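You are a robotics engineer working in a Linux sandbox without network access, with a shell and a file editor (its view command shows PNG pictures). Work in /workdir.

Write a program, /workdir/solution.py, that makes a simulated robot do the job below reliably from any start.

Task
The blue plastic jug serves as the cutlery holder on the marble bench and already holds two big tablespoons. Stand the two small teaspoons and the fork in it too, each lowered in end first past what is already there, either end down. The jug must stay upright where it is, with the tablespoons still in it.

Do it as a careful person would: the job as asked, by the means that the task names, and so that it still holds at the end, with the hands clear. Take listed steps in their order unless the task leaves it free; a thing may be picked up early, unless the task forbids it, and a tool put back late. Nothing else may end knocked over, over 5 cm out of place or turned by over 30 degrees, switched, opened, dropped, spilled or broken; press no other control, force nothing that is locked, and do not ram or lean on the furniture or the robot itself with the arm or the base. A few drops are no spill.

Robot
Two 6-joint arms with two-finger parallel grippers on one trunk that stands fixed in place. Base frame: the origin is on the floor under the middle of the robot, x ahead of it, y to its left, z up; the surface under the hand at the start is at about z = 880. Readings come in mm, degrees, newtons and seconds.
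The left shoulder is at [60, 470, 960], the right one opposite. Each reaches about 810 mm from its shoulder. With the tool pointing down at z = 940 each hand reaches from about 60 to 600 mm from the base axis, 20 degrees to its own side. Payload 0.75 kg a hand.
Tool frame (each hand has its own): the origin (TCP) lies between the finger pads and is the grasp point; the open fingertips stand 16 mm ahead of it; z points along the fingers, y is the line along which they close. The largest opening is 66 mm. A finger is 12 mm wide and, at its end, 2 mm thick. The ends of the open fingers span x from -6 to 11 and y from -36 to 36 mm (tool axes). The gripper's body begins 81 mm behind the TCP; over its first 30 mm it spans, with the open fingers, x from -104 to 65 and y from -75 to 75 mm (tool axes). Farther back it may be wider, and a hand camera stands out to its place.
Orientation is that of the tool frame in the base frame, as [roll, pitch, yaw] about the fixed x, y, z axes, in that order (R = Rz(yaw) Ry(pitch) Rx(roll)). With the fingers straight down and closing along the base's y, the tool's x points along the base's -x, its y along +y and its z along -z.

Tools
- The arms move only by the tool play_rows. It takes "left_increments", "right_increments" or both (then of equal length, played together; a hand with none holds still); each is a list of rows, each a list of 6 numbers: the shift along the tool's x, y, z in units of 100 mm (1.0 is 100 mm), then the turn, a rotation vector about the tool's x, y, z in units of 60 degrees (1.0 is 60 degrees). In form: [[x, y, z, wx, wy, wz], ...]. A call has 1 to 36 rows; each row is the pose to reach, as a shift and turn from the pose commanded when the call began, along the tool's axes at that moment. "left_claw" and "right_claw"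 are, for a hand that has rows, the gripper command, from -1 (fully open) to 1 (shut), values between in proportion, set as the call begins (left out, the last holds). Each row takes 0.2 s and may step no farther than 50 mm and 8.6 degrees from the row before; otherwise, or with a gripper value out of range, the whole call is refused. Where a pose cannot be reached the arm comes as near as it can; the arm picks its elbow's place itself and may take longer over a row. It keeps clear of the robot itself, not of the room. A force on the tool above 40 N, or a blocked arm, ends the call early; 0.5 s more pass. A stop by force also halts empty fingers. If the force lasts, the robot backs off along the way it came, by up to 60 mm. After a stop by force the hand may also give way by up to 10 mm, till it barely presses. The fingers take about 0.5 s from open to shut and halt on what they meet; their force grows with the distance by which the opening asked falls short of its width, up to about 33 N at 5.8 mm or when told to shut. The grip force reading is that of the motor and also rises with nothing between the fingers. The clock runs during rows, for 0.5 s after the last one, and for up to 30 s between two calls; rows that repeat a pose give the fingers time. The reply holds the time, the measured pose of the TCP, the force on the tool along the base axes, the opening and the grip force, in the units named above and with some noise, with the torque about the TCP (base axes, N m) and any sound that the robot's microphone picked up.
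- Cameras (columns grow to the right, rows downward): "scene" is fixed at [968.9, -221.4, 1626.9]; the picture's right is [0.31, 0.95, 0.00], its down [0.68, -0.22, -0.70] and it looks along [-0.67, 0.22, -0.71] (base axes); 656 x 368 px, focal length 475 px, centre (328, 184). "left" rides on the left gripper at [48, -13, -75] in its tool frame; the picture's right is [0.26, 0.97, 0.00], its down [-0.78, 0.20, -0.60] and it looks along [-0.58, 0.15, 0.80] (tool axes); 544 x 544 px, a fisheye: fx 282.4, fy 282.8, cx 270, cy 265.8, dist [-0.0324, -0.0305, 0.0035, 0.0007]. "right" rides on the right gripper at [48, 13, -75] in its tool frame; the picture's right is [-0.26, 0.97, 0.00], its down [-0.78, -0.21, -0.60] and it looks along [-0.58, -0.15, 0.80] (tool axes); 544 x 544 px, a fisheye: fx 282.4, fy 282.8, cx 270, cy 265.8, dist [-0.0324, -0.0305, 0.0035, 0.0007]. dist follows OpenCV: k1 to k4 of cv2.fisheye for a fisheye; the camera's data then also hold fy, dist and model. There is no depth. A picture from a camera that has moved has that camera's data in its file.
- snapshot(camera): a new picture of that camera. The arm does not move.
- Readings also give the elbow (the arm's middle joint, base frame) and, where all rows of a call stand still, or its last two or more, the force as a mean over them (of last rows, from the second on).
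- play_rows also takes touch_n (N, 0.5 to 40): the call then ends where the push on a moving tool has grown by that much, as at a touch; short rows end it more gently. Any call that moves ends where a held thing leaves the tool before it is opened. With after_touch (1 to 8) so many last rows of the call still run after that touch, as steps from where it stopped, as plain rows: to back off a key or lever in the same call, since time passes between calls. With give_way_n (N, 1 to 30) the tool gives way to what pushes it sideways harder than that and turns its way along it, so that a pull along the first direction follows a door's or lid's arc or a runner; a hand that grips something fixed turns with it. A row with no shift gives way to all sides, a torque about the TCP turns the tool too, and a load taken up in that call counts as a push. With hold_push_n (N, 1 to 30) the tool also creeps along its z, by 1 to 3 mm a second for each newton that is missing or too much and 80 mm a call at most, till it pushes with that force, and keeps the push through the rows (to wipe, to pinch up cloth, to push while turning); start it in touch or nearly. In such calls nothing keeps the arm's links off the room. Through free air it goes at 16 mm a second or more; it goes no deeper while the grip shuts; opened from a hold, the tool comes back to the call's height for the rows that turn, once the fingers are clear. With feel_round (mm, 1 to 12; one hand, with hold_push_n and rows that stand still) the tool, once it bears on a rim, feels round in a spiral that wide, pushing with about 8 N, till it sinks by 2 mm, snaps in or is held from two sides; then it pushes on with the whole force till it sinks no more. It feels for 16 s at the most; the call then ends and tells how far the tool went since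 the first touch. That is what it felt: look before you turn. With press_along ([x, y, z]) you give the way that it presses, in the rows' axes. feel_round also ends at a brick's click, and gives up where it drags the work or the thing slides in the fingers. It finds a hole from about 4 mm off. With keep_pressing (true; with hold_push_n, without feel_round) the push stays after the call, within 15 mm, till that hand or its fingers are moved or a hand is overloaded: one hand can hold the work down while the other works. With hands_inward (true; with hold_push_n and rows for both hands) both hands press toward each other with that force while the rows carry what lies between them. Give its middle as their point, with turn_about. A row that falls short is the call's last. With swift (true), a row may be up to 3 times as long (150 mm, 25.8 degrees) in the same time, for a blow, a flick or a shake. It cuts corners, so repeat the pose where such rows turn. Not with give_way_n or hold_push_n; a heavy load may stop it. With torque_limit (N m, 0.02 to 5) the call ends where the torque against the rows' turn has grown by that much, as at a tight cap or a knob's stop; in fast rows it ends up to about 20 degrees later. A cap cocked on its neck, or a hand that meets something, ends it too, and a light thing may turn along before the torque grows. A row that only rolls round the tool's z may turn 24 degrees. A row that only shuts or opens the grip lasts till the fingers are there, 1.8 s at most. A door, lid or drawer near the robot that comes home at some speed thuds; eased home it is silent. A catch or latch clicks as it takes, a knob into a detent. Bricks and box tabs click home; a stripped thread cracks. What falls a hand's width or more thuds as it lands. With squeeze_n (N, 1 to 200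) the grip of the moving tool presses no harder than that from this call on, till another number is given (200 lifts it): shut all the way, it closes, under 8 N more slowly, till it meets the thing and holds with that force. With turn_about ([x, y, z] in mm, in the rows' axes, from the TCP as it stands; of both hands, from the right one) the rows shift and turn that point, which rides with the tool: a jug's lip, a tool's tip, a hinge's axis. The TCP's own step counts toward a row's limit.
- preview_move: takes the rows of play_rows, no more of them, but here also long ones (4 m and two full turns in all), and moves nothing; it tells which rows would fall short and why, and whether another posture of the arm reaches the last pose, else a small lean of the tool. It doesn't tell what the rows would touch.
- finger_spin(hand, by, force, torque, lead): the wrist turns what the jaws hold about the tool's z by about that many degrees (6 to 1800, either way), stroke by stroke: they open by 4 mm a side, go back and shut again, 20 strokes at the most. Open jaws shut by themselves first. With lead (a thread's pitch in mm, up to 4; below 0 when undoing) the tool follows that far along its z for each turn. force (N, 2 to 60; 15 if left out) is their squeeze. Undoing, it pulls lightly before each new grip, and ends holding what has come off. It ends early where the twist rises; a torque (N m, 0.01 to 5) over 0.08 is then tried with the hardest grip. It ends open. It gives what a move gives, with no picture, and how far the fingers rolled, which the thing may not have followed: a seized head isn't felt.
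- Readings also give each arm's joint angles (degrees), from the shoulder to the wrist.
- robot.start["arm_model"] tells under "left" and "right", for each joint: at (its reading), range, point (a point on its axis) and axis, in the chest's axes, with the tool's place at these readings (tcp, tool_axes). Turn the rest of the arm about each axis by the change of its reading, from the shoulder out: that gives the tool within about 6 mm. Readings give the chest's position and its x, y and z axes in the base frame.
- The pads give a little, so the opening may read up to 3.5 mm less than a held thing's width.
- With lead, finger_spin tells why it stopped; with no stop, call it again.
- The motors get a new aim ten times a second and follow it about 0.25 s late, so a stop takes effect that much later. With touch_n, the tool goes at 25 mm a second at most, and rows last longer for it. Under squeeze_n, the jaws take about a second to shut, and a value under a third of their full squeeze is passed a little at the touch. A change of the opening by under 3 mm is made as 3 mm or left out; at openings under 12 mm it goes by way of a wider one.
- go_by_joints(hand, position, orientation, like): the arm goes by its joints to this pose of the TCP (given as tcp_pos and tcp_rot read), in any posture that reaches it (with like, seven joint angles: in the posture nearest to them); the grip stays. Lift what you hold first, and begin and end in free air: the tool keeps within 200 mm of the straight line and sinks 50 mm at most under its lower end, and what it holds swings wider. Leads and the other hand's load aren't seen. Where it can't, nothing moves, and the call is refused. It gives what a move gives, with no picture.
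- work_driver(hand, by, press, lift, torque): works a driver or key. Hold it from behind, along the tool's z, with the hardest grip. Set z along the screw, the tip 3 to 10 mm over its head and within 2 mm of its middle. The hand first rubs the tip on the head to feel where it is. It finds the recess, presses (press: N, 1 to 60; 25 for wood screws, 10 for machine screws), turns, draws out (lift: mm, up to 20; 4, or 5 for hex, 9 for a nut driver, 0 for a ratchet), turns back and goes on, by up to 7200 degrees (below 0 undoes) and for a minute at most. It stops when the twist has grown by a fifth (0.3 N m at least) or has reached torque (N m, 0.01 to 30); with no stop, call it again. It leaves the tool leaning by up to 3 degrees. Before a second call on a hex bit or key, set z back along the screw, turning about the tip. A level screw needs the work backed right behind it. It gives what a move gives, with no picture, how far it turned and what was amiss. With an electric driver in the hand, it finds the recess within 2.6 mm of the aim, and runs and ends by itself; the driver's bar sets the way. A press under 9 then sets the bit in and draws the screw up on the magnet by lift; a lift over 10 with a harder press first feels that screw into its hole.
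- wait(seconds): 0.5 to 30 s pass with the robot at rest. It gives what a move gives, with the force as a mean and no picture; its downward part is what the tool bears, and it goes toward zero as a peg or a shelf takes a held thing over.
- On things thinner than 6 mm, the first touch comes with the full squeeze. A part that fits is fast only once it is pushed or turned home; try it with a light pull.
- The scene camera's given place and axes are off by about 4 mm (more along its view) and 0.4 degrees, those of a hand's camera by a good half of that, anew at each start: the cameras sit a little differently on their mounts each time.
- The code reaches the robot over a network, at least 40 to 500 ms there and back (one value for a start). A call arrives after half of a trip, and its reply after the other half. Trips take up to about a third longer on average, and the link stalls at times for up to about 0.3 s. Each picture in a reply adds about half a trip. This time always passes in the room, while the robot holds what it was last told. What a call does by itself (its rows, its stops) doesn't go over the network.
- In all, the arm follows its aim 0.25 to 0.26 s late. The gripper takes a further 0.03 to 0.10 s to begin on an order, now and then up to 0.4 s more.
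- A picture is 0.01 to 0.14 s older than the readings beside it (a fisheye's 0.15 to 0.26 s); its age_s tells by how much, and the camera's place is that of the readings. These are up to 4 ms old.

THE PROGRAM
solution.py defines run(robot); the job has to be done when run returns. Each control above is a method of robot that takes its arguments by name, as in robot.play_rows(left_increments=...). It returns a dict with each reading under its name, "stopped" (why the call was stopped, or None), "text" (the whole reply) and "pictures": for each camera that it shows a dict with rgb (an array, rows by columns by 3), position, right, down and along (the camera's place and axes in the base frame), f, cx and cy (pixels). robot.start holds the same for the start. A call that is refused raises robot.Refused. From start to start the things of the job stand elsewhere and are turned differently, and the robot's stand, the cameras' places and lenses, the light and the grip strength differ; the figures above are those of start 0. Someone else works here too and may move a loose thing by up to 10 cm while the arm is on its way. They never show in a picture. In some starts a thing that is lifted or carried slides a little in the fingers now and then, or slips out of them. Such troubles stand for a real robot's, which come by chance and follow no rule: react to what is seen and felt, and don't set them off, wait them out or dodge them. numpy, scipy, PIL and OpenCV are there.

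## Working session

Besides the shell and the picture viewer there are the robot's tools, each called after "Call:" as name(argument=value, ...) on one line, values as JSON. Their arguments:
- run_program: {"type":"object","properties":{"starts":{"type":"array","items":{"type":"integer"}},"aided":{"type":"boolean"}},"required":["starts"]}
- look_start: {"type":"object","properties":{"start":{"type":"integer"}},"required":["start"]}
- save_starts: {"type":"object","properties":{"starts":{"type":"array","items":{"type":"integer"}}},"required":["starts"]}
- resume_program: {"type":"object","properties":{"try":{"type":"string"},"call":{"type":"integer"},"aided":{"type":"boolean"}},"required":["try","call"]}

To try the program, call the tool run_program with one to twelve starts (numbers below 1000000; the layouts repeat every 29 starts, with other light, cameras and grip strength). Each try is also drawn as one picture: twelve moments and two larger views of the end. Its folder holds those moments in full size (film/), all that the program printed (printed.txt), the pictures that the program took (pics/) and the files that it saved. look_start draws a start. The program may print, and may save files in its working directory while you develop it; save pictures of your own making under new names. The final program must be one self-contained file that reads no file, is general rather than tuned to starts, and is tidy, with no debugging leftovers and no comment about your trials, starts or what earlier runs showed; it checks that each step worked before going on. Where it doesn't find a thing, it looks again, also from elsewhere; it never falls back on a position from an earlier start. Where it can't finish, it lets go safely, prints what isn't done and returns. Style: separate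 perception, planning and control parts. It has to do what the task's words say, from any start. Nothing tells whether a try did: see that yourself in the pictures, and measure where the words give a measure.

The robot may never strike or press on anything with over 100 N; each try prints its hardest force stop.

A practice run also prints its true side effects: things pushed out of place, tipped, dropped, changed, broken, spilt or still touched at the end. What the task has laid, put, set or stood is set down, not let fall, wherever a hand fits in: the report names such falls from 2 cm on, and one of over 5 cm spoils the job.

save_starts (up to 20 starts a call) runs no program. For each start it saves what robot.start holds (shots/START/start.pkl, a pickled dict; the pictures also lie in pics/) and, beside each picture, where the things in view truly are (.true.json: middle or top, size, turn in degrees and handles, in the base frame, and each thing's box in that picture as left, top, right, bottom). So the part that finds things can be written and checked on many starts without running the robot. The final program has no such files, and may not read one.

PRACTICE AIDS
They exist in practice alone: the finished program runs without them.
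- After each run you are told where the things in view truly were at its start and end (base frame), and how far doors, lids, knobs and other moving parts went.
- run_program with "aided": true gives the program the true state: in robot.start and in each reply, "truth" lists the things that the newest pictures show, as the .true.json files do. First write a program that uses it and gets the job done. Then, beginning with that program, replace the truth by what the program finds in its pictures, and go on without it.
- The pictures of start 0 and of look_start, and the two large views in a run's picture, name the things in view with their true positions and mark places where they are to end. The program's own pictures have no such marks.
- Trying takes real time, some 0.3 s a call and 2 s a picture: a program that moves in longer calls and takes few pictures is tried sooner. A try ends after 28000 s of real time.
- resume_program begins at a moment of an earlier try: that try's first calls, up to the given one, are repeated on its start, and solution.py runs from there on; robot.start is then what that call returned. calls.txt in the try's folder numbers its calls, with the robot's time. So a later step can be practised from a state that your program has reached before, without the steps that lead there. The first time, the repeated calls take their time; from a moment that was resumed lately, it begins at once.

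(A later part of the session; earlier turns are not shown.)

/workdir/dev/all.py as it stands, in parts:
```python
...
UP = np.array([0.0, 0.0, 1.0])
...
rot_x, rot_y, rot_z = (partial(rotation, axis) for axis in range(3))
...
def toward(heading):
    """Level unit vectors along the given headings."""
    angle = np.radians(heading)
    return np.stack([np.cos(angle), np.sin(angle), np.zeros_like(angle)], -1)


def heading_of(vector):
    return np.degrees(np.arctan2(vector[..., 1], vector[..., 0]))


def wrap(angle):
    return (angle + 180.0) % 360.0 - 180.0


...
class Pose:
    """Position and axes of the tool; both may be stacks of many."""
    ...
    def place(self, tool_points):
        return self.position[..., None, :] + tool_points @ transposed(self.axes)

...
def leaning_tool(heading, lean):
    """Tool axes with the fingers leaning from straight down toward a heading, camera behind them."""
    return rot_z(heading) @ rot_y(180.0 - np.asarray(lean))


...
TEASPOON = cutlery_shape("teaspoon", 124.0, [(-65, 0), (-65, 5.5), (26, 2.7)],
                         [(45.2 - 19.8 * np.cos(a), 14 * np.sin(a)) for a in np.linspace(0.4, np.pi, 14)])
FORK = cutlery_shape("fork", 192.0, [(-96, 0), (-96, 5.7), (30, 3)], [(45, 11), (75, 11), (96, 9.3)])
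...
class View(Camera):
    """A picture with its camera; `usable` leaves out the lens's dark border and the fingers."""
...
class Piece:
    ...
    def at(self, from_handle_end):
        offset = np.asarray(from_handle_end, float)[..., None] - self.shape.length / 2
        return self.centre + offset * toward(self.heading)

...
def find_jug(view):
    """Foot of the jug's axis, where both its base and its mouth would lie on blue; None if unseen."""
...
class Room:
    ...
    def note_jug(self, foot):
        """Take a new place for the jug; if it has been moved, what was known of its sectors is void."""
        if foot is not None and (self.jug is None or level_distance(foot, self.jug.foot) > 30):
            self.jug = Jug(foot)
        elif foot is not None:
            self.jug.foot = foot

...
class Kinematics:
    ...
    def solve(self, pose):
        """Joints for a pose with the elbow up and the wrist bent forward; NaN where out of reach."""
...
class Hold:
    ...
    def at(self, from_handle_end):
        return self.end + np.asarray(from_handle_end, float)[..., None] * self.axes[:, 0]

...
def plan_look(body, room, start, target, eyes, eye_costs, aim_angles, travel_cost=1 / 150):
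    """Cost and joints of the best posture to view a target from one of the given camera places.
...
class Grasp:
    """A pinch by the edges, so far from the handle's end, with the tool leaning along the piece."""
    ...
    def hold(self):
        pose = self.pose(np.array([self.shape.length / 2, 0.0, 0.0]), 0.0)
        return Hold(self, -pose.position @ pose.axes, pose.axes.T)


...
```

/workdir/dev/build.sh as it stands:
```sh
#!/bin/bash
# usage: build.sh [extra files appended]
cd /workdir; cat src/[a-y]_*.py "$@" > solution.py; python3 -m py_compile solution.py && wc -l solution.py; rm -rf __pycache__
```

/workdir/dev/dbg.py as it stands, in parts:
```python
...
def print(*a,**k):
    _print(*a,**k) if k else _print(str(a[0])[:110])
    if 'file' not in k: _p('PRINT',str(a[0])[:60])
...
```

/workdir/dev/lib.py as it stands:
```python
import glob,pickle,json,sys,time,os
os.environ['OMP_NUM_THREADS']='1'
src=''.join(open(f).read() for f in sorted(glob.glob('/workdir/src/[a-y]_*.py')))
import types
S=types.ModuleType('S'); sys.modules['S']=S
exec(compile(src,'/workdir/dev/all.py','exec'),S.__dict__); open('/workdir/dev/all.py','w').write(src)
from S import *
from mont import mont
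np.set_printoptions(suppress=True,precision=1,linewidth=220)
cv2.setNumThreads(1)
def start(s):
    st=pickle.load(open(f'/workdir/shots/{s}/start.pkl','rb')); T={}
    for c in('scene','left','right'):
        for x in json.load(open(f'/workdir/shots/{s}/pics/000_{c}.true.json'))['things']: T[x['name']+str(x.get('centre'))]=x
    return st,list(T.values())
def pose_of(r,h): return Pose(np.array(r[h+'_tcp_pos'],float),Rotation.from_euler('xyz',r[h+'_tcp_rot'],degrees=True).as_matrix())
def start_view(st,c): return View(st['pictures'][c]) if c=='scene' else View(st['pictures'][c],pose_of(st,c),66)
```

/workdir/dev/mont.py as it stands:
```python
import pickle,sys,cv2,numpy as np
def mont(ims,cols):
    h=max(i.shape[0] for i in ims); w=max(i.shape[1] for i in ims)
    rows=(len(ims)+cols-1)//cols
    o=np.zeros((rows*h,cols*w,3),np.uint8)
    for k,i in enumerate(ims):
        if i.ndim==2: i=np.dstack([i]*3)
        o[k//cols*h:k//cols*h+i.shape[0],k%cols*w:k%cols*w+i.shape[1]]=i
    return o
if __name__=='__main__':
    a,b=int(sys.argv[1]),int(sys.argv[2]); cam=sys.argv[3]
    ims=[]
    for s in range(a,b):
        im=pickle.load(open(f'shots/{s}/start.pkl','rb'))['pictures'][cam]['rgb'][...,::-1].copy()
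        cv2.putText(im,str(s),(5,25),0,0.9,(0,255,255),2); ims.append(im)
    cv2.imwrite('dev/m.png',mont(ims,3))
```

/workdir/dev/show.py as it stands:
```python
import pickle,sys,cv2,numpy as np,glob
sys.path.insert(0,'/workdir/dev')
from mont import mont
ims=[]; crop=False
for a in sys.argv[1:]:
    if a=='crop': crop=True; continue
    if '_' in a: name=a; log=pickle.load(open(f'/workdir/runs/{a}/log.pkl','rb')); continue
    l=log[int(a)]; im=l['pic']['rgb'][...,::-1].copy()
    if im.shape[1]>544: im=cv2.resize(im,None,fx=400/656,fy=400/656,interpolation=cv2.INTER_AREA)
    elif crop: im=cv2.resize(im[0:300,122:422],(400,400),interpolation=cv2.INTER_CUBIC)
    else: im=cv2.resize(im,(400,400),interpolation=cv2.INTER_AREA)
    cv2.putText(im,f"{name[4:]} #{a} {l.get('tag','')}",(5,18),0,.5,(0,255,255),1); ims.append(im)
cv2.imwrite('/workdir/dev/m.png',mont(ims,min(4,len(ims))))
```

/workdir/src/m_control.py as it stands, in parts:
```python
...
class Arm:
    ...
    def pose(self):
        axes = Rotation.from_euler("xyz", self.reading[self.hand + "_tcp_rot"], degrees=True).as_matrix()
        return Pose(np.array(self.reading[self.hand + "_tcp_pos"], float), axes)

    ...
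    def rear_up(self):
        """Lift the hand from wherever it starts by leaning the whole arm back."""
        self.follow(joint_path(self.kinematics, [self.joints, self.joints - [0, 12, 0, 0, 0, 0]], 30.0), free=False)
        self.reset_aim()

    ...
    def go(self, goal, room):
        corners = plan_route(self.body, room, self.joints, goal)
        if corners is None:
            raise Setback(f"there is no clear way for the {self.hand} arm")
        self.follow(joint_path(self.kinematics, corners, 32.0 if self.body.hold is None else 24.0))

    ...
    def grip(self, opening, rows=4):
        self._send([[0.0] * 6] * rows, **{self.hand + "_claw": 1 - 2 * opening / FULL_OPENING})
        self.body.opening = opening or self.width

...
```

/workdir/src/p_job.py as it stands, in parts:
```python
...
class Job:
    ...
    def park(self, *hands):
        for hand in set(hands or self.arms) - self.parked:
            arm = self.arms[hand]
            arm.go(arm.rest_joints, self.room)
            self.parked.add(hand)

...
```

```bash
cd /workdir; python3 dev/show.py 013_start5 32 39 013_start0 33 34 8 13 14 013_start9 57 58 59 63 64 30 31 49 54
```

```text
(no output)
```

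View /workdir/dev/m.png

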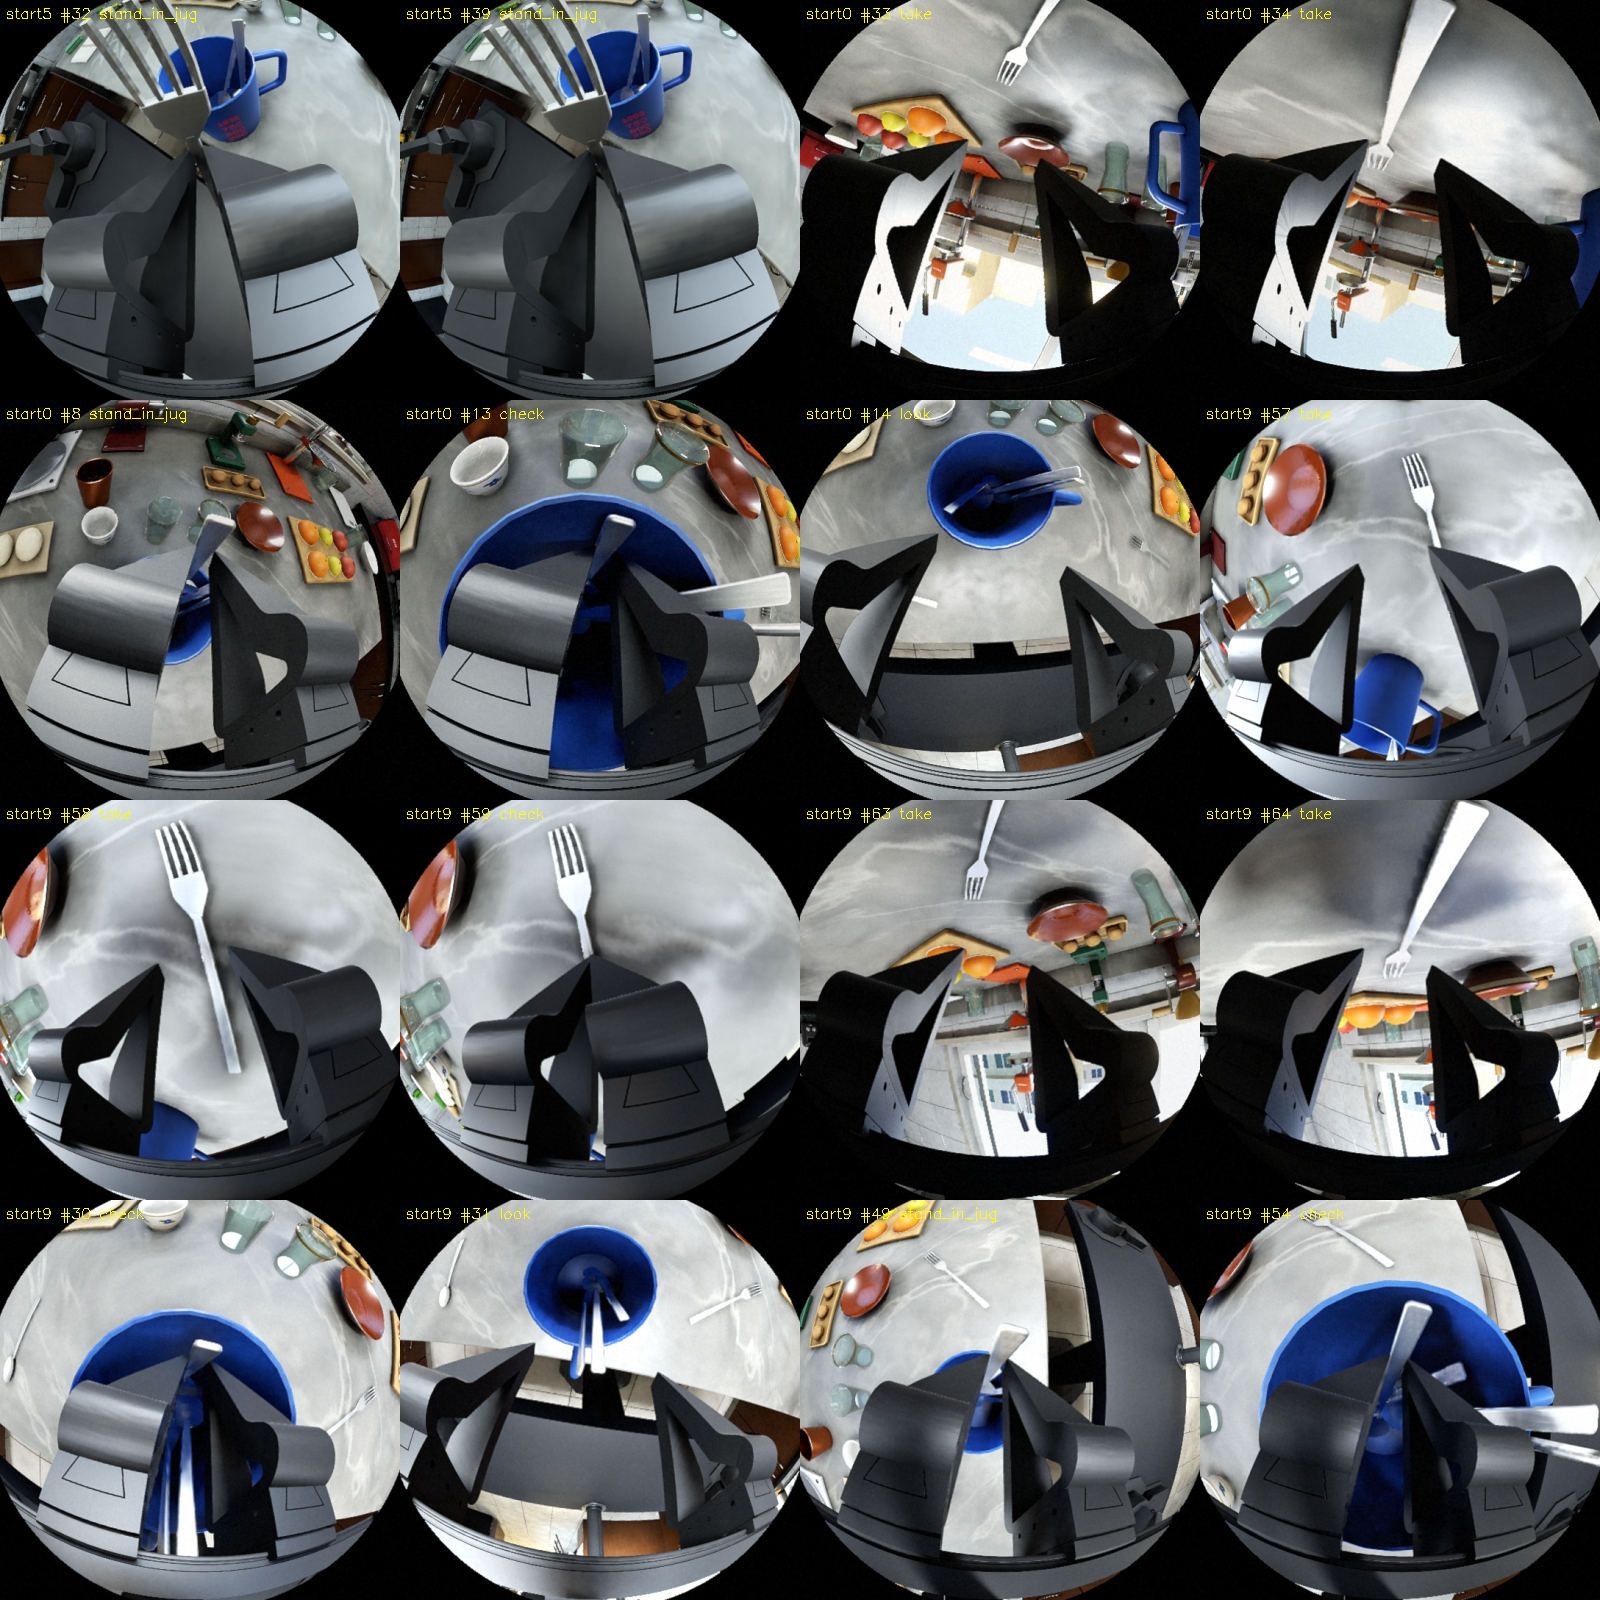

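```bash
cd /workdir/dev; cat > t_rel.py <<'E'
from lib import *
for run in sys.argv[1:]:
    L=pickle.load(open(f'../runs/{run}/log.pkl','rb'))
    for i,l in enumerate(L[:-1]):
        if 'grasp' not in l or L[i+1]['tag']!='look' or L[i+1]['cam']=='scene': continue
        n,fe,lean,spin,roll=l['grasp']; sh=TEASPOON if n=='teaspoon' else FORK
        h=Grasp(sh,fe,lean,spin).hold(); P=Pose(*l['pose']); A=P.axes@h.axes
        c=P.place(h.at([sh.solid_length/2]))[0]
        t=min([t for t in l['truth'] if t['name']==n],key=lambda t:np.linalg.norm(t['centre']-c))
        J=[x['top'] for k in L[max(0,i-12):i+2] for x in k['truth'] if x['name']=='jug']
        if not J: J=[np.array(x['centre'])-25*toward(x['yaw']) for k in L[max(0,i-12):i+2] for x in k['truth'] if x['name']=='measuring jug']
        J=np.array(J[-1])
        dt=t['tilt']-np.degrees(np.arccos(A[2,2])); A2=A@rot_y(dt); up=-A2[:,0]*(-1 if spin else 1)
        face=-A2[:,2]*[1,1,0]; face/=np.linalg.norm(face); side=np.cross(UP,face)
        foot=np.array(t['centre'])-up*sh.solid_length/2-J; top=np.array(t['centre'])+up*sh.solid_length/2-J
        after=min([t2 for t2 in L[i+1]['truth'] if t2['name']==n],key=lambda t2:abs(wrap(t2['yaw']-t['yaw']))+np.linalg.norm(np.array(t2['centre'])-t['centre'])) if 1 else 0
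        print(run,i,n,f"lean face {np.degrees(np.arcsin(up@face)):.0f} side {np.degrees(np.arcsin(up@side)):.0f} | foot r{np.hypot(*foot[:2]):.0f}@{heading_of(foot):.0f} z{t['foot_top_z'][0]} top r{np.hypot(*top[:2]):.0f}@{heading_of(top):.0f} facing {heading_of(face):.0f} | yaw {t['yaw']} ->",[(x['yaw'],x['tilt'],(np.array(x['centre'])-J).round().tolist()) for x in L[i+1]['truth'] if x['name']==n and x['centre'][2]>900])
E
python3 t_rel.py 013_start5 013_start0 013_start9; grep -n 'play_rows' ../runs/013_start0/calls.txt | sed -n 28,48p | cut -c1-150
```

```text
013_start5 13 teaspoon lean face 11 side 0 | foot r26@178 z883.0 top r50@179 facing 180 | yaw -90.0 -> [(-90.0, 79, [-38.0, 1.0, 61.0])]
013_start5 26 teaspoon lean face 11 side -0 | foot r26@-99 z884.0 top r49@-99 facing -100 | yaw -11.0 -> [(-90.0, 79, [-38.0, 1.0, 61.0]), (-11.0, 79, [-6.0, -37.0, 61.0])]
013_start0 13 teaspoon lean face 9 side 0 | foot r30@-19 z883.0 top r50@-19 facing -20 | yaw 73.0 -> [(61.0, 132, [8.0, 11.0, 45.0])]
013_start0 26 teaspoon lean face 8 side 5 | foot r25@43 z882.0 top r45@48 facing 25 | yaw 119.0 -> [(116.0, 86, [17.0, 30.0, 61.0]), (61.0, 136, [4.0, 9.0, 43.0])]
013_start0 31 fork lean face 34 side 56 | foot r493@-98 z924.0 top r302@-94 facing 21 | yaw -14.0 -> []
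013_start0 108 fork lean face 24 side -6 | foot r13@111 z884.0 top r68@-91 facing -73 | yaw 17.0 -> [(11.0, 60, [-5.0, -23.0, 83.0])]
013_start9 18 teaspoon lean face 62 side 28 | foot r213@99 z916.0 top r166@135 facing -159 | yaw -46.0 -> []
013_start9 30 teaspoon lean face 6 side 1 | foot r26@5 z897.0 top r39@9 facing 10 | yaw 97.0 -> [(110.0, 121, [-2.0, -18.0, 53.0])]
013_start9 35 teaspoon lean face 40 side -49 | foot r252@72 z924.0 top r255@100 facing -136 | yaw 81.0 -> [(110.0, 121, [-2.0, -18.0, 53.0])]
013_start9 54 teaspoon lean face 35 side -0 | foot r22@63 z901.0 top r50@-93 facing -100 | yaw -12.0 -> [(104.0, 138, [0.0, -10.0, 43.0]), (-22.0, 46, [9.0, -3.0, 44.0])]
43:43 83.6 s play_rows
44:44 84.8 s play_rows
45:45 86.0 s play_rows
46:46 87.2 s play_rows
48:48 89.5 s play_rows
49:49 92.5 s play_rows
50:50 94.4 s play_rows
51:51 96.4 s play_rows
53:53 100.0 s play_rows
55:55 104.3 s play_rows
56:56 110.3 s play_rows
57:57 115.5 s play_rows
59:59 118.5 s play_rows
61:61 120.5 s play_rows
62:62 121.7 s play_rows
63:63 123.3 s play_rows
64:64 124.5 s play_rows
65:65 125.7 s play_rows
66:66 126.9 s play_rows
67:67 128.0 s play_rows
68:68 129.2 s play_rows
```

```bash
cd /workdir; sed -n 44,49p runs/013_start0/calls.txt; cat > solution.py <<'E'
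import numpy as np,pickle
def run(robot):
    L=[]
    def show(tag):
        o=robot.snapshot(camera='left'); L.append(dict(pic=o['pictures']['left'],tag=tag))
        print(tag,[(t['centre'],t['yaw'],t['tilt'],t['foot_top_z']) for t in o['truth'] if t['name']=='teaspoon' and t['centre'][2]>900])
    show('held')
    o=robot.play_rows(left_increments=[[0]*6]*5,left_claw=1-2*19/66); print(o['left_gripper_width'],o['left_tcp_pos']); show('opened')
    robot.wait(seconds=2); show('waited')
    for k in range(4):
        o=robot.play_rows(left_increments=[[0,0,-.07,0,0,0]]); print(o['left_tcp_pos']); show(f'back{k}')
    pickle.dump(L,open('log.pkl','wb'))
E
```

```text
44 84.8 s play_rows
45 86.0 s play_rows
46 87.2 s play_rows
47 87.4 s snapshot
48 89.5 s play_rows
49 92.5 s play_rows
```

Call:
resume_program(try="013_start0", call=46, aided=true)

```text
start 0: the program ran to its end; ended at 99 s after 13 calls; force stops 0; side effects: none; picture: runs/014_start0/film.png
truly, at the start (base frame, mm): teaspoon middle [385.0, 223.0, 883.0], turned -17.0 degrees; teaspoon middle [501.0, 239.0, 883.0], turned -164.0 degrees; fork middle [479.0, -293.0, 884.0], turned -13.0 degrees; measuring jug middle [530.0, 74.0, 945.0], turned -88.0 degrees; tablespoon middle [533.0, 58.0, 971.0], turned -98.0 degrees; tablespoon middle [542.0, 72.0, 964.0], turned -167.0 degrees; tea glass middle [680.0, 0.0, 924.0], turned 90.0 degrees; coffee cup middle [680.0, 180.0, 906.0], turned 90.0 degrees; arak glass middle [680.0, 80.0, 921.0], turned 90.0 degrees; dough ball middle [670.0, 325.0, 909.0], turned 90.0 degrees
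truly, at the end (base frame, mm): teaspoon middle [385.0, 223.0, 883.0], turned -17.0 degrees; jug top [529.0, 99.0, 884.0], turned -88.0 degrees; teaspoon middle [537.0, 110.0, 929.0], turned 62.0 degrees; fork middle [479.0, -293.0, 884.0], turned -13.0 degrees; measuring jug middle [530.0, 74.0, 945.0], turned -88.0 degrees; tablespoon middle [539.0, 72.0, 963.0], turned -165.0 degrees; tablespoon middle [532.0, 58.0, 971.0], turned -97.0 degrees; arak glass middle [680.0, 80.0, 921.0], turned 90.0 degrees; coffee cup middle [680.0, 180.0, 906.0], turned 90.0 degrees; tea glass middle [680.0, 0.0, 924.0], turned 90.0 degrees; coffee bean beaker middle [770.0, 199.0, 923.0], turned -90.0 degrees; dough ball middle [670.0, 325.0, 909.0], turned 90.0 degrees; clay dish middle [700.0, -138.0, 899.0], turned 90.0 degrees; dough ball middle [670.0, 400.0, 909.0], turned 90.0 degrees; dough board middle [670.0, 400.0, 886.0], turned -90.0 degrees; walnut middle [840.0, -68.0, 900.0], turned 90.0 degrees
truly, parts that move: dough press ram slides from 0 (shut) to 86 (open) mm: -0 at the start, -0 to -0 on the way, -0 at the end
held [([567.0, 86.0, 946.0], 73.0, 81, [883.0, 1008.0])]
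19.1 [556.4, 90.4, 985.5]
opened [([567.0, 89.0, 945.0], 74.0, 81, [883.0, 1008.0])]
waited [([567.0, 89.0, 945.0], 74.0, 81, [883.0, 1008.0])]
[555.0, 91.0, 981.4]
back0 [([568.0, 89.0, 945.0], 74.0, 81, [883.0, 1008.0])]
[551.9, 92.9, 975.6]
back1 [([567.0, 94.0, 945.0], 74.0, 83, [882.0, 1008.0])]
[547.6, 93.6, 977.3]
back2 [([546.0, 116.0, 938.0], 59.0, 114, [879.0, 996.0])]
[543.8, 94.5, 982.6]
back3 [([537.0, 110.0, 929.0], 62.0, 132, [880.0, 978.0])]
```

```bash
cd /workdir; cat > dev/x2.py <<'E'

import pickle
def run(robot):
    J=Job(robot); L=[]
    J.room.note_jug(find_jug(View(robot.start["pictures"]["scene"])))
    for a in J.arms.values(): a.rear_up()
    J.park()
    l,r=J.arms['left'],J.arms['right']
    l.grip(19)
    for head in (0,90):
        P=Pose(np.array([330,150,1150.]),leaning_tool(head,10)); l.go(l.kinematics.solve(P),J.room)
        t=P.place(np.array([[-20,0,-80.]]))[0]
        eyes=t+np.array([[0,-260,0],[-40,-260,0],[0,-300,0],[-60,-300,30.]])
        p=plan_look(r.body,J.room,r.joints,t,eyes,[0,.3,.3,.6],(5.,15.))
        r.go(p[1],J.room)
        o=robot.snapshot(camera='right'); s=robot.snapshot(camera='scene')
        L.append(dict(pic=o['pictures']['right'],scene=s['pictures']['scene'],left=(l.pose.position,l.pose.axes)))
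    pickle.dump(L,open('log.pkl','wb'))
E
dev/build.sh dev/x2.py
```

```text
1417 solution.py
```

Call:
run_program(starts=[0], aided=true)

```text
start 0: the program ran to its end; ended at 34 s after 15 calls; force stops 0; side effects: none; picture: runs/015_start0/film.png
truly, at the start (base frame, mm): teaspoon middle [385.0, 223.0, 883.0], turned -17.0 degrees; teaspoon middle [501.0, 239.0, 883.0], turned -164.0 degrees; fork middle [479.0, -293.0, 884.0], turned -13.0 degrees; measuring jug middle [530.0, 74.0, 945.0], turned -88.0 degrees; tablespoon middle [533.0, 58.0, 971.0], turned -98.0 degrees; tablespoon middle [542.0, 72.0, 964.0], turned -167.0 degrees; tea glass middle [680.0, 0.0, 924.0], turned 90.0 degrees; coffee cup middle [680.0, 180.0, 906.0], turned 90.0 degrees; arak glass middle [680.0, 80.0, 921.0], turned 90.0 degrees; dough ball middle [670.0, 325.0, 909.0], turned 90.0 degrees
truly, at the end (base frame, mm): teaspoon middle [385.0, 223.0, 883.0], turned -17.0 degrees; teaspoon middle [501.0, 239.0, 883.0], turned -164.0 degrees; fork middle [479.0, -293.0, 884.0], turned -13.0 degrees; measuring jug middle [530.0, 74.0, 945.0], turned -88.0 degrees; tablespoon middle [533.0, 58.0, 971.0], turned -98.0 degrees; tablespoon middle [542.0, 72.0, 964.0], turned -167.0 degrees; arak glass middle [680.0, 80.0, 921.0], turned 90.0 degrees; coffee cup middle [680.0, 180.0, 906.0], turned 90.0 degrees; tea glass middle [680.0, 0.0, 924.0], turned 90.0 degrees
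```

```bash
cd /workdir; wc -l src/*.py; ls dev runs | head -100; cat dev/build.sh
```

```text
  161 src/a_head.py
  240 src/b_see.py
   85 src/c_see2.py
  133 src/d_room.py
  147 src/f_arm.py
   88 src/g_route.py
  192 src/h_grasp.py
  136 src/m_control.py
  217 src/p_job.py
 1399 total
dev:
all.py
arm0.py
base.py
build.sh
cam.py
dbg.py
kin.py
lib.py
m.png
m1.png
m2.png
m4.png
m6.png
mont.py
o1.txt
o2.txt
show.py
sub.py
t_cal.py
t_find.py
t_jug.py
t_jug2.py
t_mask.py
t_mask2.py
t_mask3.py
t_plan.py
t_plan2.py
t_plan3.py
t_plan4.py
t_rel.py
x1.py
x2.py

runs:
003_start0
004_start1
005_start1
006_start1
007_start1
008_start0
008_start2
009_start14
009_start15
009_start17
009_start21
009_start23
009_start25
009_start38
009_start7
010_start0
010_start17
010_start9
011_start5
012_start5
013_start0
013_start5
013_start9
014_start0
015_start0
#!/bin/bash
# usage: build.sh [extra files appended]
cd /workdir; cat src/[a-y]_*.py "$@" > solution.py; python3 -m py_compile solution.py && wc -l solution.py; rm -rf __pycache__
```

```bash
cd /workdir; cat src/a_head.py src/b_see.py
```

```text
"""Stand two teaspoons and a fork in the blue jug that holds the tablespoons.

A piece is pinched by the edges of its handle with the tool leaning along it, so that it sticks out
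ahead of the fingers.  It can then be hung end first and lowered to the jug's floor on the side
that is free.  A piece that cannot be taken that way where it lies is first laid down afresh.

Units are mm and degrees, in the base frame unless said otherwise.
"""
from dataclasses import dataclass, replace
from functools import lru_cache, partial
from itertools import product

import cv2
import numpy as np
from scipy.ndimage import distance_transform_edt, map_coordinates, maximum_filter1d
from scipy.optimize import least_squares
from scipy.spatial.transform import Rotation

UP = np.array([0.0, 0.0, 1.0])
BENCH_Z = 880.0
WORK_AREA = ((170.0, -620.0), (760.0, 640.0))
REACHED_AREA = ((190.0, -520.0), (700.0, 600.0))

JUG_HEIGHT = 130.0
JUG_RIM_RADIUS = 58.0
JUG_BASE_RADIUS = 47.0
JUG_WALL = 3.0
JUG_FLOOR = 4.0
JUG_HANDLE_REACH = 107.0
JUG_HANDLE = np.array([(64, 116), (73, 116), (82, 115), (91, 113), (99, 108), (100, 95), (100, 82), (100, 69),
                       (100, 56), (98, 43), (88, 38), (77, 36), (66, 34)], float)
TABLESPOON_LENGTH = 178.0
CLUTTER_HEIGHT = 90.0

# A finger's cross sections: z, its two ends along x, and its two faces, counted outward from the pad.
FINGER = np.array([(16, -3, 11, 0, 2.5), (-38, -24, 22, 7, 24), (-45, -27, 28, 9, 30), (-55, -31, 30, 9, 33),
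                   (-81, -24, 24, 9, 33)], float)


# ----------------------------------------------------------------------------------------------
# Geometry
# ----------------------------------------------------------------------------------------------

def rotation(axis, angle):
    """Rotation matrices about one coordinate axis, for an angle or an array of them."""
    angle = np.radians(angle)
    a, b = (axis + 1) % 3, (axis + 2) % 3
    matrix = np.zeros(np.shape(angle) + (3, 3))
    matrix[..., axis, axis] = 1.0
    matrix[..., a, a] = matrix[..., b, b] = np.cos(angle)
    matrix[..., b, a], matrix[..., a, b] = np.sin(angle), -np.sin(angle)
    return matrix


rot_x, rot_y, rot_z = (partial(rotation, axis) for axis in range(3))


def transposed(matrix):
    return np.swapaxes(matrix, -1, -2)


def combinations(*values):
    """Every combination of the given values, as one flat array for each."""
    return [part.ravel().astype(float) for part in np.meshgrid(*values, indexing="ij")]


def turn(vector):
    """Rotation matrix of a rotation vector."""
    return Rotation.from_rotvec(vector, degrees=True).as_matrix()


def turn_vector(matrix):
    return Rotation.from_matrix(matrix).as_rotvec(degrees=True)


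def toward(heading):
    """Level unit vectors along the given headings."""
    angle = np.radians(heading)
    return np.stack([np.cos(angle), np.sin(angle), np.zeros_like(angle)], -1)


def heading_of(vector):
    return np.degrees(np.arctan2(vector[..., 1], vector[..., 0]))


def wrap(angle):
    return (angle + 180.0) % 360.0 - 180.0


def level_distance(a, b):
    return np.linalg.norm(np.asarray(a)[..., :2] - np.asarray(b)[..., :2], axis=-1)


@dataclass(frozen=True)
class Pose:
    """Position and axes of the tool; both may be stacks of many."""
    position: np.ndarray
    axes: np.ndarray

    def __getitem__(self, index):
        return Pose(self.position[index], self.axes[index])

    @staticmethod
    def putting(tool_point, at, axes):
        """The pose with these axes that has a point of the tool at a given place."""
        return Pose(at - axes @ np.asarray(tool_point, float), axes)

    def place(self, tool_points):
        return self.position[..., None, :] + tool_points @ transposed(self.axes)

    def shifted(self, by):
        return Pose(self.position + by, self.axes)

    def untwisted(self, twist):
        """The pose to command so that a tool with this twist truly has this one."""
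        return Pose(self.position, turn(twist).T @ self.axes)


def leaning_tool(heading, lean):
    """Tool axes with the fingers leaning from straight down toward a heading, camera behind them."""
    return rot_z(heading) @ rot_y(180.0 - np.asarray(lean))


def finger_corners(z, opening, side, pad=0.0):
    """The four corners of one finger's cross section, grown by pad, at places along the tool's z."""
    low, high, inner, outer = (np.interp(-z, -FINGER[:, 0], bound) for bound in FINGER[:, 1:].T)
    return np.stack([np.c_[x, side * (opening / 2 + out), z]
                     for x in (low - pad, high + pad) for out in (inner - pad, outer + pad)], 1)


@dataclass(frozen=True, eq=False)
class Shape:
    """Outline of a thing: points, their outward normals and the part that each belongs to."""
    name: str
    length: float
    solid_length: float
    points: np.ndarray
    normals: np.ndarray
    parts: np.ndarray


def cutlery_shape(name, solid_length, handle, head):
    """Outline of a flat piece from its half width along its length, handle end first."""
    x, half = np.array(handle + head, float).T
    arc = np.r_[0, np.cumsum(np.hypot(np.diff(x), np.diff(half)))]
    at = np.arange(1.25, arc[-1], 2.5)
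    side, ahead = (np.c_[np.interp(s, arc, x), np.interp(s, arc, half)] for s in (at, at + 0.1))
    normal = (ahead - side)[:, ::-1] * [-1, 1]
    normal /= np.linalg.norm(normal, axis=1, keepdims=True)
    part = np.where(side[:, 0] > handle[-1][0], 2, 0)
    points = np.c_[np.r_[side, side * [1, -1]], np.zeros(2 * len(side))]
    normals = np.c_[np.r_[normal, normal * [1, -1]], np.zeros(2 * len(side))]
    return Shape(name, x[-1] - x[0], solid_length, points, normals, np.r_[part, part + 1])


TEASPOON = cutlery_shape("teaspoon", 124.0, [(-65, 0), (-65, 5.5), (26, 2.7)],
                         [(45.2 - 19.8 * np.cos(a), 14 * np.sin(a)) for a in np.linspace(0.4, np.pi, 14)])
FORK = cutlery_shape("fork", 192.0, [(-96, 0), (-96, 5.7), (30, 3)], [(45, 11), (75, 11), (96, 9.3)])
PIECE_Z = 4.0
RIM_NORMALS = toward(np.arange(0.0, 360.0, 3.0))
JUG_RIM = Shape("rim", 2 * JUG_RIM_RADIUS, 0.0, JUG_RIM_RADIUS * RIM_NORMALS, RIM_NORMALS, np.zeros(120, int))


# ----------------------------------------------------------------------------------------------
# Perception
# ----------------------------------------------------------------------------------------------

EDGE_CONTRAST = 4.0
HAND_SPREAD = (40, 40, 7, 20, 3, 3, 3)
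SCENE_SPREAD = (40, 40, 4, 20, 0.01, 0.01, 0.01)
RIM_SPREAD = (40, 40, 6, 0.01, 0.7, 0.7, 0.7)
SURE_SCORE = 0.58
SECTORS = np.arange(0.0, 360.0, 3.0)


class Camera:
    """Where a camera is and how it maps points to pixels.

    A hand's camera is truly turned by some degrees about the TCP (the pivot) from where it is
    read; that unknown turn is called the twist.
    """

    def __init__(self, data, pivot=None):
        self.position = np.array(data["position"], float)
        self.axes = np.array([data["right"], data["down"], data["along"]], float)
        self.focal = np.array([data["f"], data.get("fy", data["f"])])
        self.centre = np.array([data["cx"], data["cy"]])
        self.distortion = data.get("dist")
        self.pivot = self.position if pivot is None else pivot

    def project(self, points, twist=None):
        points = np.asarray(points, float)
        if twist is not None:
            points = self.pivot + (points - self.pivot) @ turn(twist)
        local = (points - self.position) @ self.axes.T
        if self.distortion is None:
            scale = 1.0 / np.maximum(local[..., 2], 1e-6)
        else:
            radius = np.hypot(local[..., 0], local[..., 1]) + 1e-9
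            angle = np.minimum(np.arctan2(radius, local[..., 2]), 1.4)
            scale = angle * np.polyval([*self.distortion[::-1], 1.0], angle ** 2) / radius
        return self.centre + self.focal * local[..., :2] * scale[..., None]


class View(Camera):
    """A picture with its camera; `usable` leaves out the lens's dark border and the fingers."""

    def __init__(self, picture, hand_pose=None, opening=None):
        super().__init__(picture, None if hand_pose is None else hand_pose.position)
        self.rgb = np.ascontiguousarray(picture["rgb"][..., :3], np.float32)
        self.grey = self.rgb.mean(axis=2)
        self.on_hand = hand_pose is not None
        self.spread = HAND_SPREAD if self.on_hand else SCENE_SPREAD
        usable = np.zeros(self.grey.shape, np.uint8)
        usable[2:-2, 2:-2] = 1
        if self.on_hand:
            rows, columns = np.indices(usable.shape)
            usable[np.hypot(columns - self.centre[0], rows - self.centre[1]) > 272] = 0
            z = np.array([20.0, 8, -5, -18, -28, -38, -45, -50, -55, -62, -70, -81])
            palm = np.stack([np.c_[np.full(11, -30.0), np.linspace(-75, 75, 11), np.full(11, height)]
                             for height in (-71.0, -90.0)], 1)
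            for sections in (palm, *(finger_corners(z, opening, side, 1.2) for side in (-1, 1))):
                pixels = self.project(hand_pose.place(sections)).astype(np.int32)
                for pair in zip(pixels, pixels[1:]):
                    cv2.fillConvexPoly(usable, cv2.convexHull(np.concatenate(pair)), 0)
        self.usable = usable

    @staticmethod
    def sample(image, pixels):
        flat = pixels.reshape(len(pixels), -1, 2).astype(np.float32)
        values = cv2.remap(image, flat[..., 0], flat[..., 1], cv2.INTER_LINEAR)
        return values.reshape(pixels.shape[:-1] + image.shape[2:])

    def shows(self, pixels):
        return self.sample(self.usable, pixels) > 0


class Grid:
    """Square cells over a level rectangle; rows run along x and columns along y."""

    def __init__(self, low, high, cell, z):
        self.low, self.cell = np.array(low[:2], float), cell
        x, y = np.meshgrid(np.arange(low[0], high[0], cell), np.arange(low[1], high[1], cell),
                           indexing="ij")
        self.points = np.stack([x, y, np.full_like(x, z)], -1)

    def read(self, values, points):
        index = (np.asarray(points)[..., :2] - self.low) / self.cell
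        return map_coordinates(values, np.moveaxis(index, -1, 0), order=1, mode="nearest")


@dataclass
class Piece:
    """A piece of cutlery lying level; its heading runs from the handle to the head."""
    shape: Shape
    centre: np.ndarray
    heading: float
    score: float = 0.0

    def at(self, from_handle_end):
        offset = np.asarray(from_handle_end, float)[..., None] - self.shape.length / 2
        return self.centre + offset * toward(self.heading)

    def spine(self):
        return self.at(np.linspace(0, self.shape.length, 13))

    def distance(self, points):
        along = (np.asarray(points) - self.centre) @ toward(self.heading)
        return level_distance(points, self.at(np.clip(along + self.shape.length / 2, 0, self.shape.length)))


class OutlineFit:
    """Place of a level outline and the camera's twist, from the edges in one or more views.

    The views of one fit are taken with the hand in much the same posture, so they share the twist.
    The state is position (3), heading and twist (3).
    """

    def __init__(self, guess, spread, twist=(0.0, 0.0, 0.0)):
        self.shape = guess.shape
        self.state = np.r_[guess.centre, guess.heading, twist]
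        self.prior, self.spread = np.r_[self.state[:4], 0.0, 0.0, 0.0], np.array(spread, float)
        self.matches = []

    centre = property(lambda self: self.state[:3].copy())
    heading = property(lambda self: self.state[3])
    twist = property(lambda self: self.state[4:].copy())
    piece = property(lambda self: Piece(self.shape, self.centre, self.heading))

    @staticmethod
    def pixels(view, state, points):
        return view.project(state[:3] + points @ rot_z(state[3]).T, state[4:])

    def add(self, view, image, reaches=(6.0, 4.0, 2.5, 2.0)):
        """Take in one more view; returns for each outline point how well an edge bears it out."""
        image = cv2.GaussianBlur(image, (0, 0), 0.7)
        self.matches.append(None)
        for reach in reaches:
            self.matches[-1] = self._match(view, image, reach)[0]
            self.state = least_squares(self._misfit, self.state, x_scale=self.spread, max_nfev=12).x
        return self._match(view, image, 2.0)[1]

    def _match(self, view, image, reach):
        points, normals = self.shape.points, self.shape.normals
        at = self.pixels(view, self.state, points)
        tangent = self.pixels(view, self.state, points + 0.1 * np.cross(UP, normals)) - at
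        tangent /= np.linalg.norm(tangent, axis=1, keepdims=True)
        across = tangent[:, ::-1] * [-1, 1]
        steps = np.arange(-reach - 0.5, reach + 0.75, 0.25)
        probe = at[:, None] + steps[:, None] * across[:, None]
        profile = view.sample(image, probe)
        slope = np.maximum(profile[:, :-4] - profile[:, 4:], 0)
        steps = steps[2:-2]
        best = np.argmax(slope * np.exp(-0.5 * (steps / reach) ** 2), axis=1)
        contrast = slope[np.arange(len(best)), best]
        edge = at + steps[best, None] * across
        askew = np.diff(view.sample(image, edge[:, None] + [[-0.5], [0.5]] * tangent[:, None]))[:, 0]
        strength = contrast ** 2 / (contrast ** 2 + 4 * askew ** 2 + EDGE_CONTRAST ** 2)
        seen = view.shows(probe).all(axis=1)
        support = np.where(seen, strength * np.exp(-0.5 * (steps[best] / 1.0) ** 2), np.nan)
        return (view, points[seen], edge[seen], across[seen], strength[seen]), support

    def _misfit(self, state):
        misfit = [(state - self.prior) / self.spread]
        for view, points, edge, across, strength in self.matches:
            gap = np.sum((self.pixels(view, state, points) - edge) * across, axis=1)
            misfit.append(0.7 * np.sqrt(strength) * gap / (1 + gap ** 2) ** 0.25)
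        return np.concatenate(misfit)


def edge_field(view, image, grid, twist=None):
    """Edges of an image laid on the grid, as the two parts of a gradient that is cut to unit length."""
    pixels = view.project(grid.points, twist)
    top = cv2.GaussianBlur(view.sample(image, pixels), (0, 0), 0.6)
    valid = cv2.erode(view.shows(pixels).astype(np.uint8), np.ones((3, 3), np.uint8))
    dx, dy = np.gradient(top)
    weight = valid / np.sqrt(dx ** 2 + dy ** 2 + (1.5 * EDGE_CONTRAST) ** 2)
    return [cv2.GaussianBlur(part * weight, (0, 0), 0.5) for part in (dx, dy)]


def outline_kernels(shape, heading, cell):
    points = shape.points @ rot_z(heading).T / cell
    inward = -shape.normals @ rot_z(heading).T
    half = np.ceil(np.abs(points[:, :2]).max(axis=0)).astype(int) + 1
    corner = np.floor(points[:, :2]).astype(int)
    kernels = np.zeros((2, *(2 * half + 1)), np.float32)
    for step in product((0, 1), repeat=2):
        share = np.prod(1 - np.abs(points[:, :2] - corner - step), axis=1) / len(points)
        for kernel, value in zip(kernels, inward.T):
            np.add.at(kernel, tuple((corner + half + step).T), share * value)
    return kernels


def outline_guesses(edges, grid, shape, headings, count):
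    """The places on the grid where the shape's outline best matches the edges."""
    best = np.full(grid.points.shape[:2], -1.0, np.float32)
    best_heading = np.zeros_like(best)
    for heading in headings:
        score = sum(cv2.filter2D(channel, -1, kernel, borderType=cv2.BORDER_CONSTANT)
                    for channel, kernel in zip(edges, outline_kernels(shape, heading, grid.cell)))
        best_heading[score > best] = heading
        best = np.maximum(best, score)
    peaks = np.argwhere((best == cv2.dilate(best, np.ones((13, 13), np.uint8))) & (best > 0.1))
    peaks = sorted(map(tuple, peaks), key=lambda peak: -best[peak])[:count]
    return [Piece(shape, grid.points[p].copy(), float(best_heading[p]), float(best[p])) for p in peaks]


def outline_score(shape, support):
    """How well a piece is borne out: all of its parts must show, hidden points count for little."""
    support = np.where(np.isnan(support), 0.3, support)
    by_part = [support[shape.parts == part].mean() for part in np.unique(shape.parts)]
    return 0.6 * support.mean() + 0.4 * min(by_part)


def find_pieces(view, low, high):
    """What may be cutlery lying on the bench within a rectangle, the surest first."""
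    grid = Grid(low, high, 1.6, BENCH_Z + PIECE_Z)
    edges = edge_field(view, view.grey, grid)
    found = []
    for shape in (TEASPOON, FORK):
        for guess in outline_guesses(edges, grid, shape, np.arange(0, 360, 3.0), 8):
            support = OutlineFit(guess, view.spread).add(view, view.grey)
            found.append(replace(guess, score=outline_score(shape, support)))
    kept = []
    for piece in sorted(found, key=lambda p: -p.score):
        if all(np.median(other.distance(piece.spine())) > 8 for other in kept):
            kept.append(piece)
    return kept


def track_piece(view, piece, pitch_axis):
    """Score and fit of a piece near its expected place in a slanting view, where the twist tells most."""
    reach = np.abs(piece.spine() - piece.centre).max(axis=0) + 70
    grid = Grid(piece.centre - reach, piece.centre + reach, 1.6, BENCH_Z + PIECE_Z)
    fits = [(0.0, None)]
    for twist in np.outer([0.0, -3.0, 3.0, -6.0, 6.0], pitch_axis):
        edges = edge_field(view, view.grey, grid, twist)
        for guess in outline_guesses(edges, grid, piece.shape, piece.heading + np.arange(-18, 19, 2.0), 2):
            fit = OutlineFit(guess, HAND_SPREAD, twist)
            fits.append((outline_score(piece.shape, fit.add(view, view.grey)), fit))
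    return max(fits, key=lambda scored: scored[0])
```

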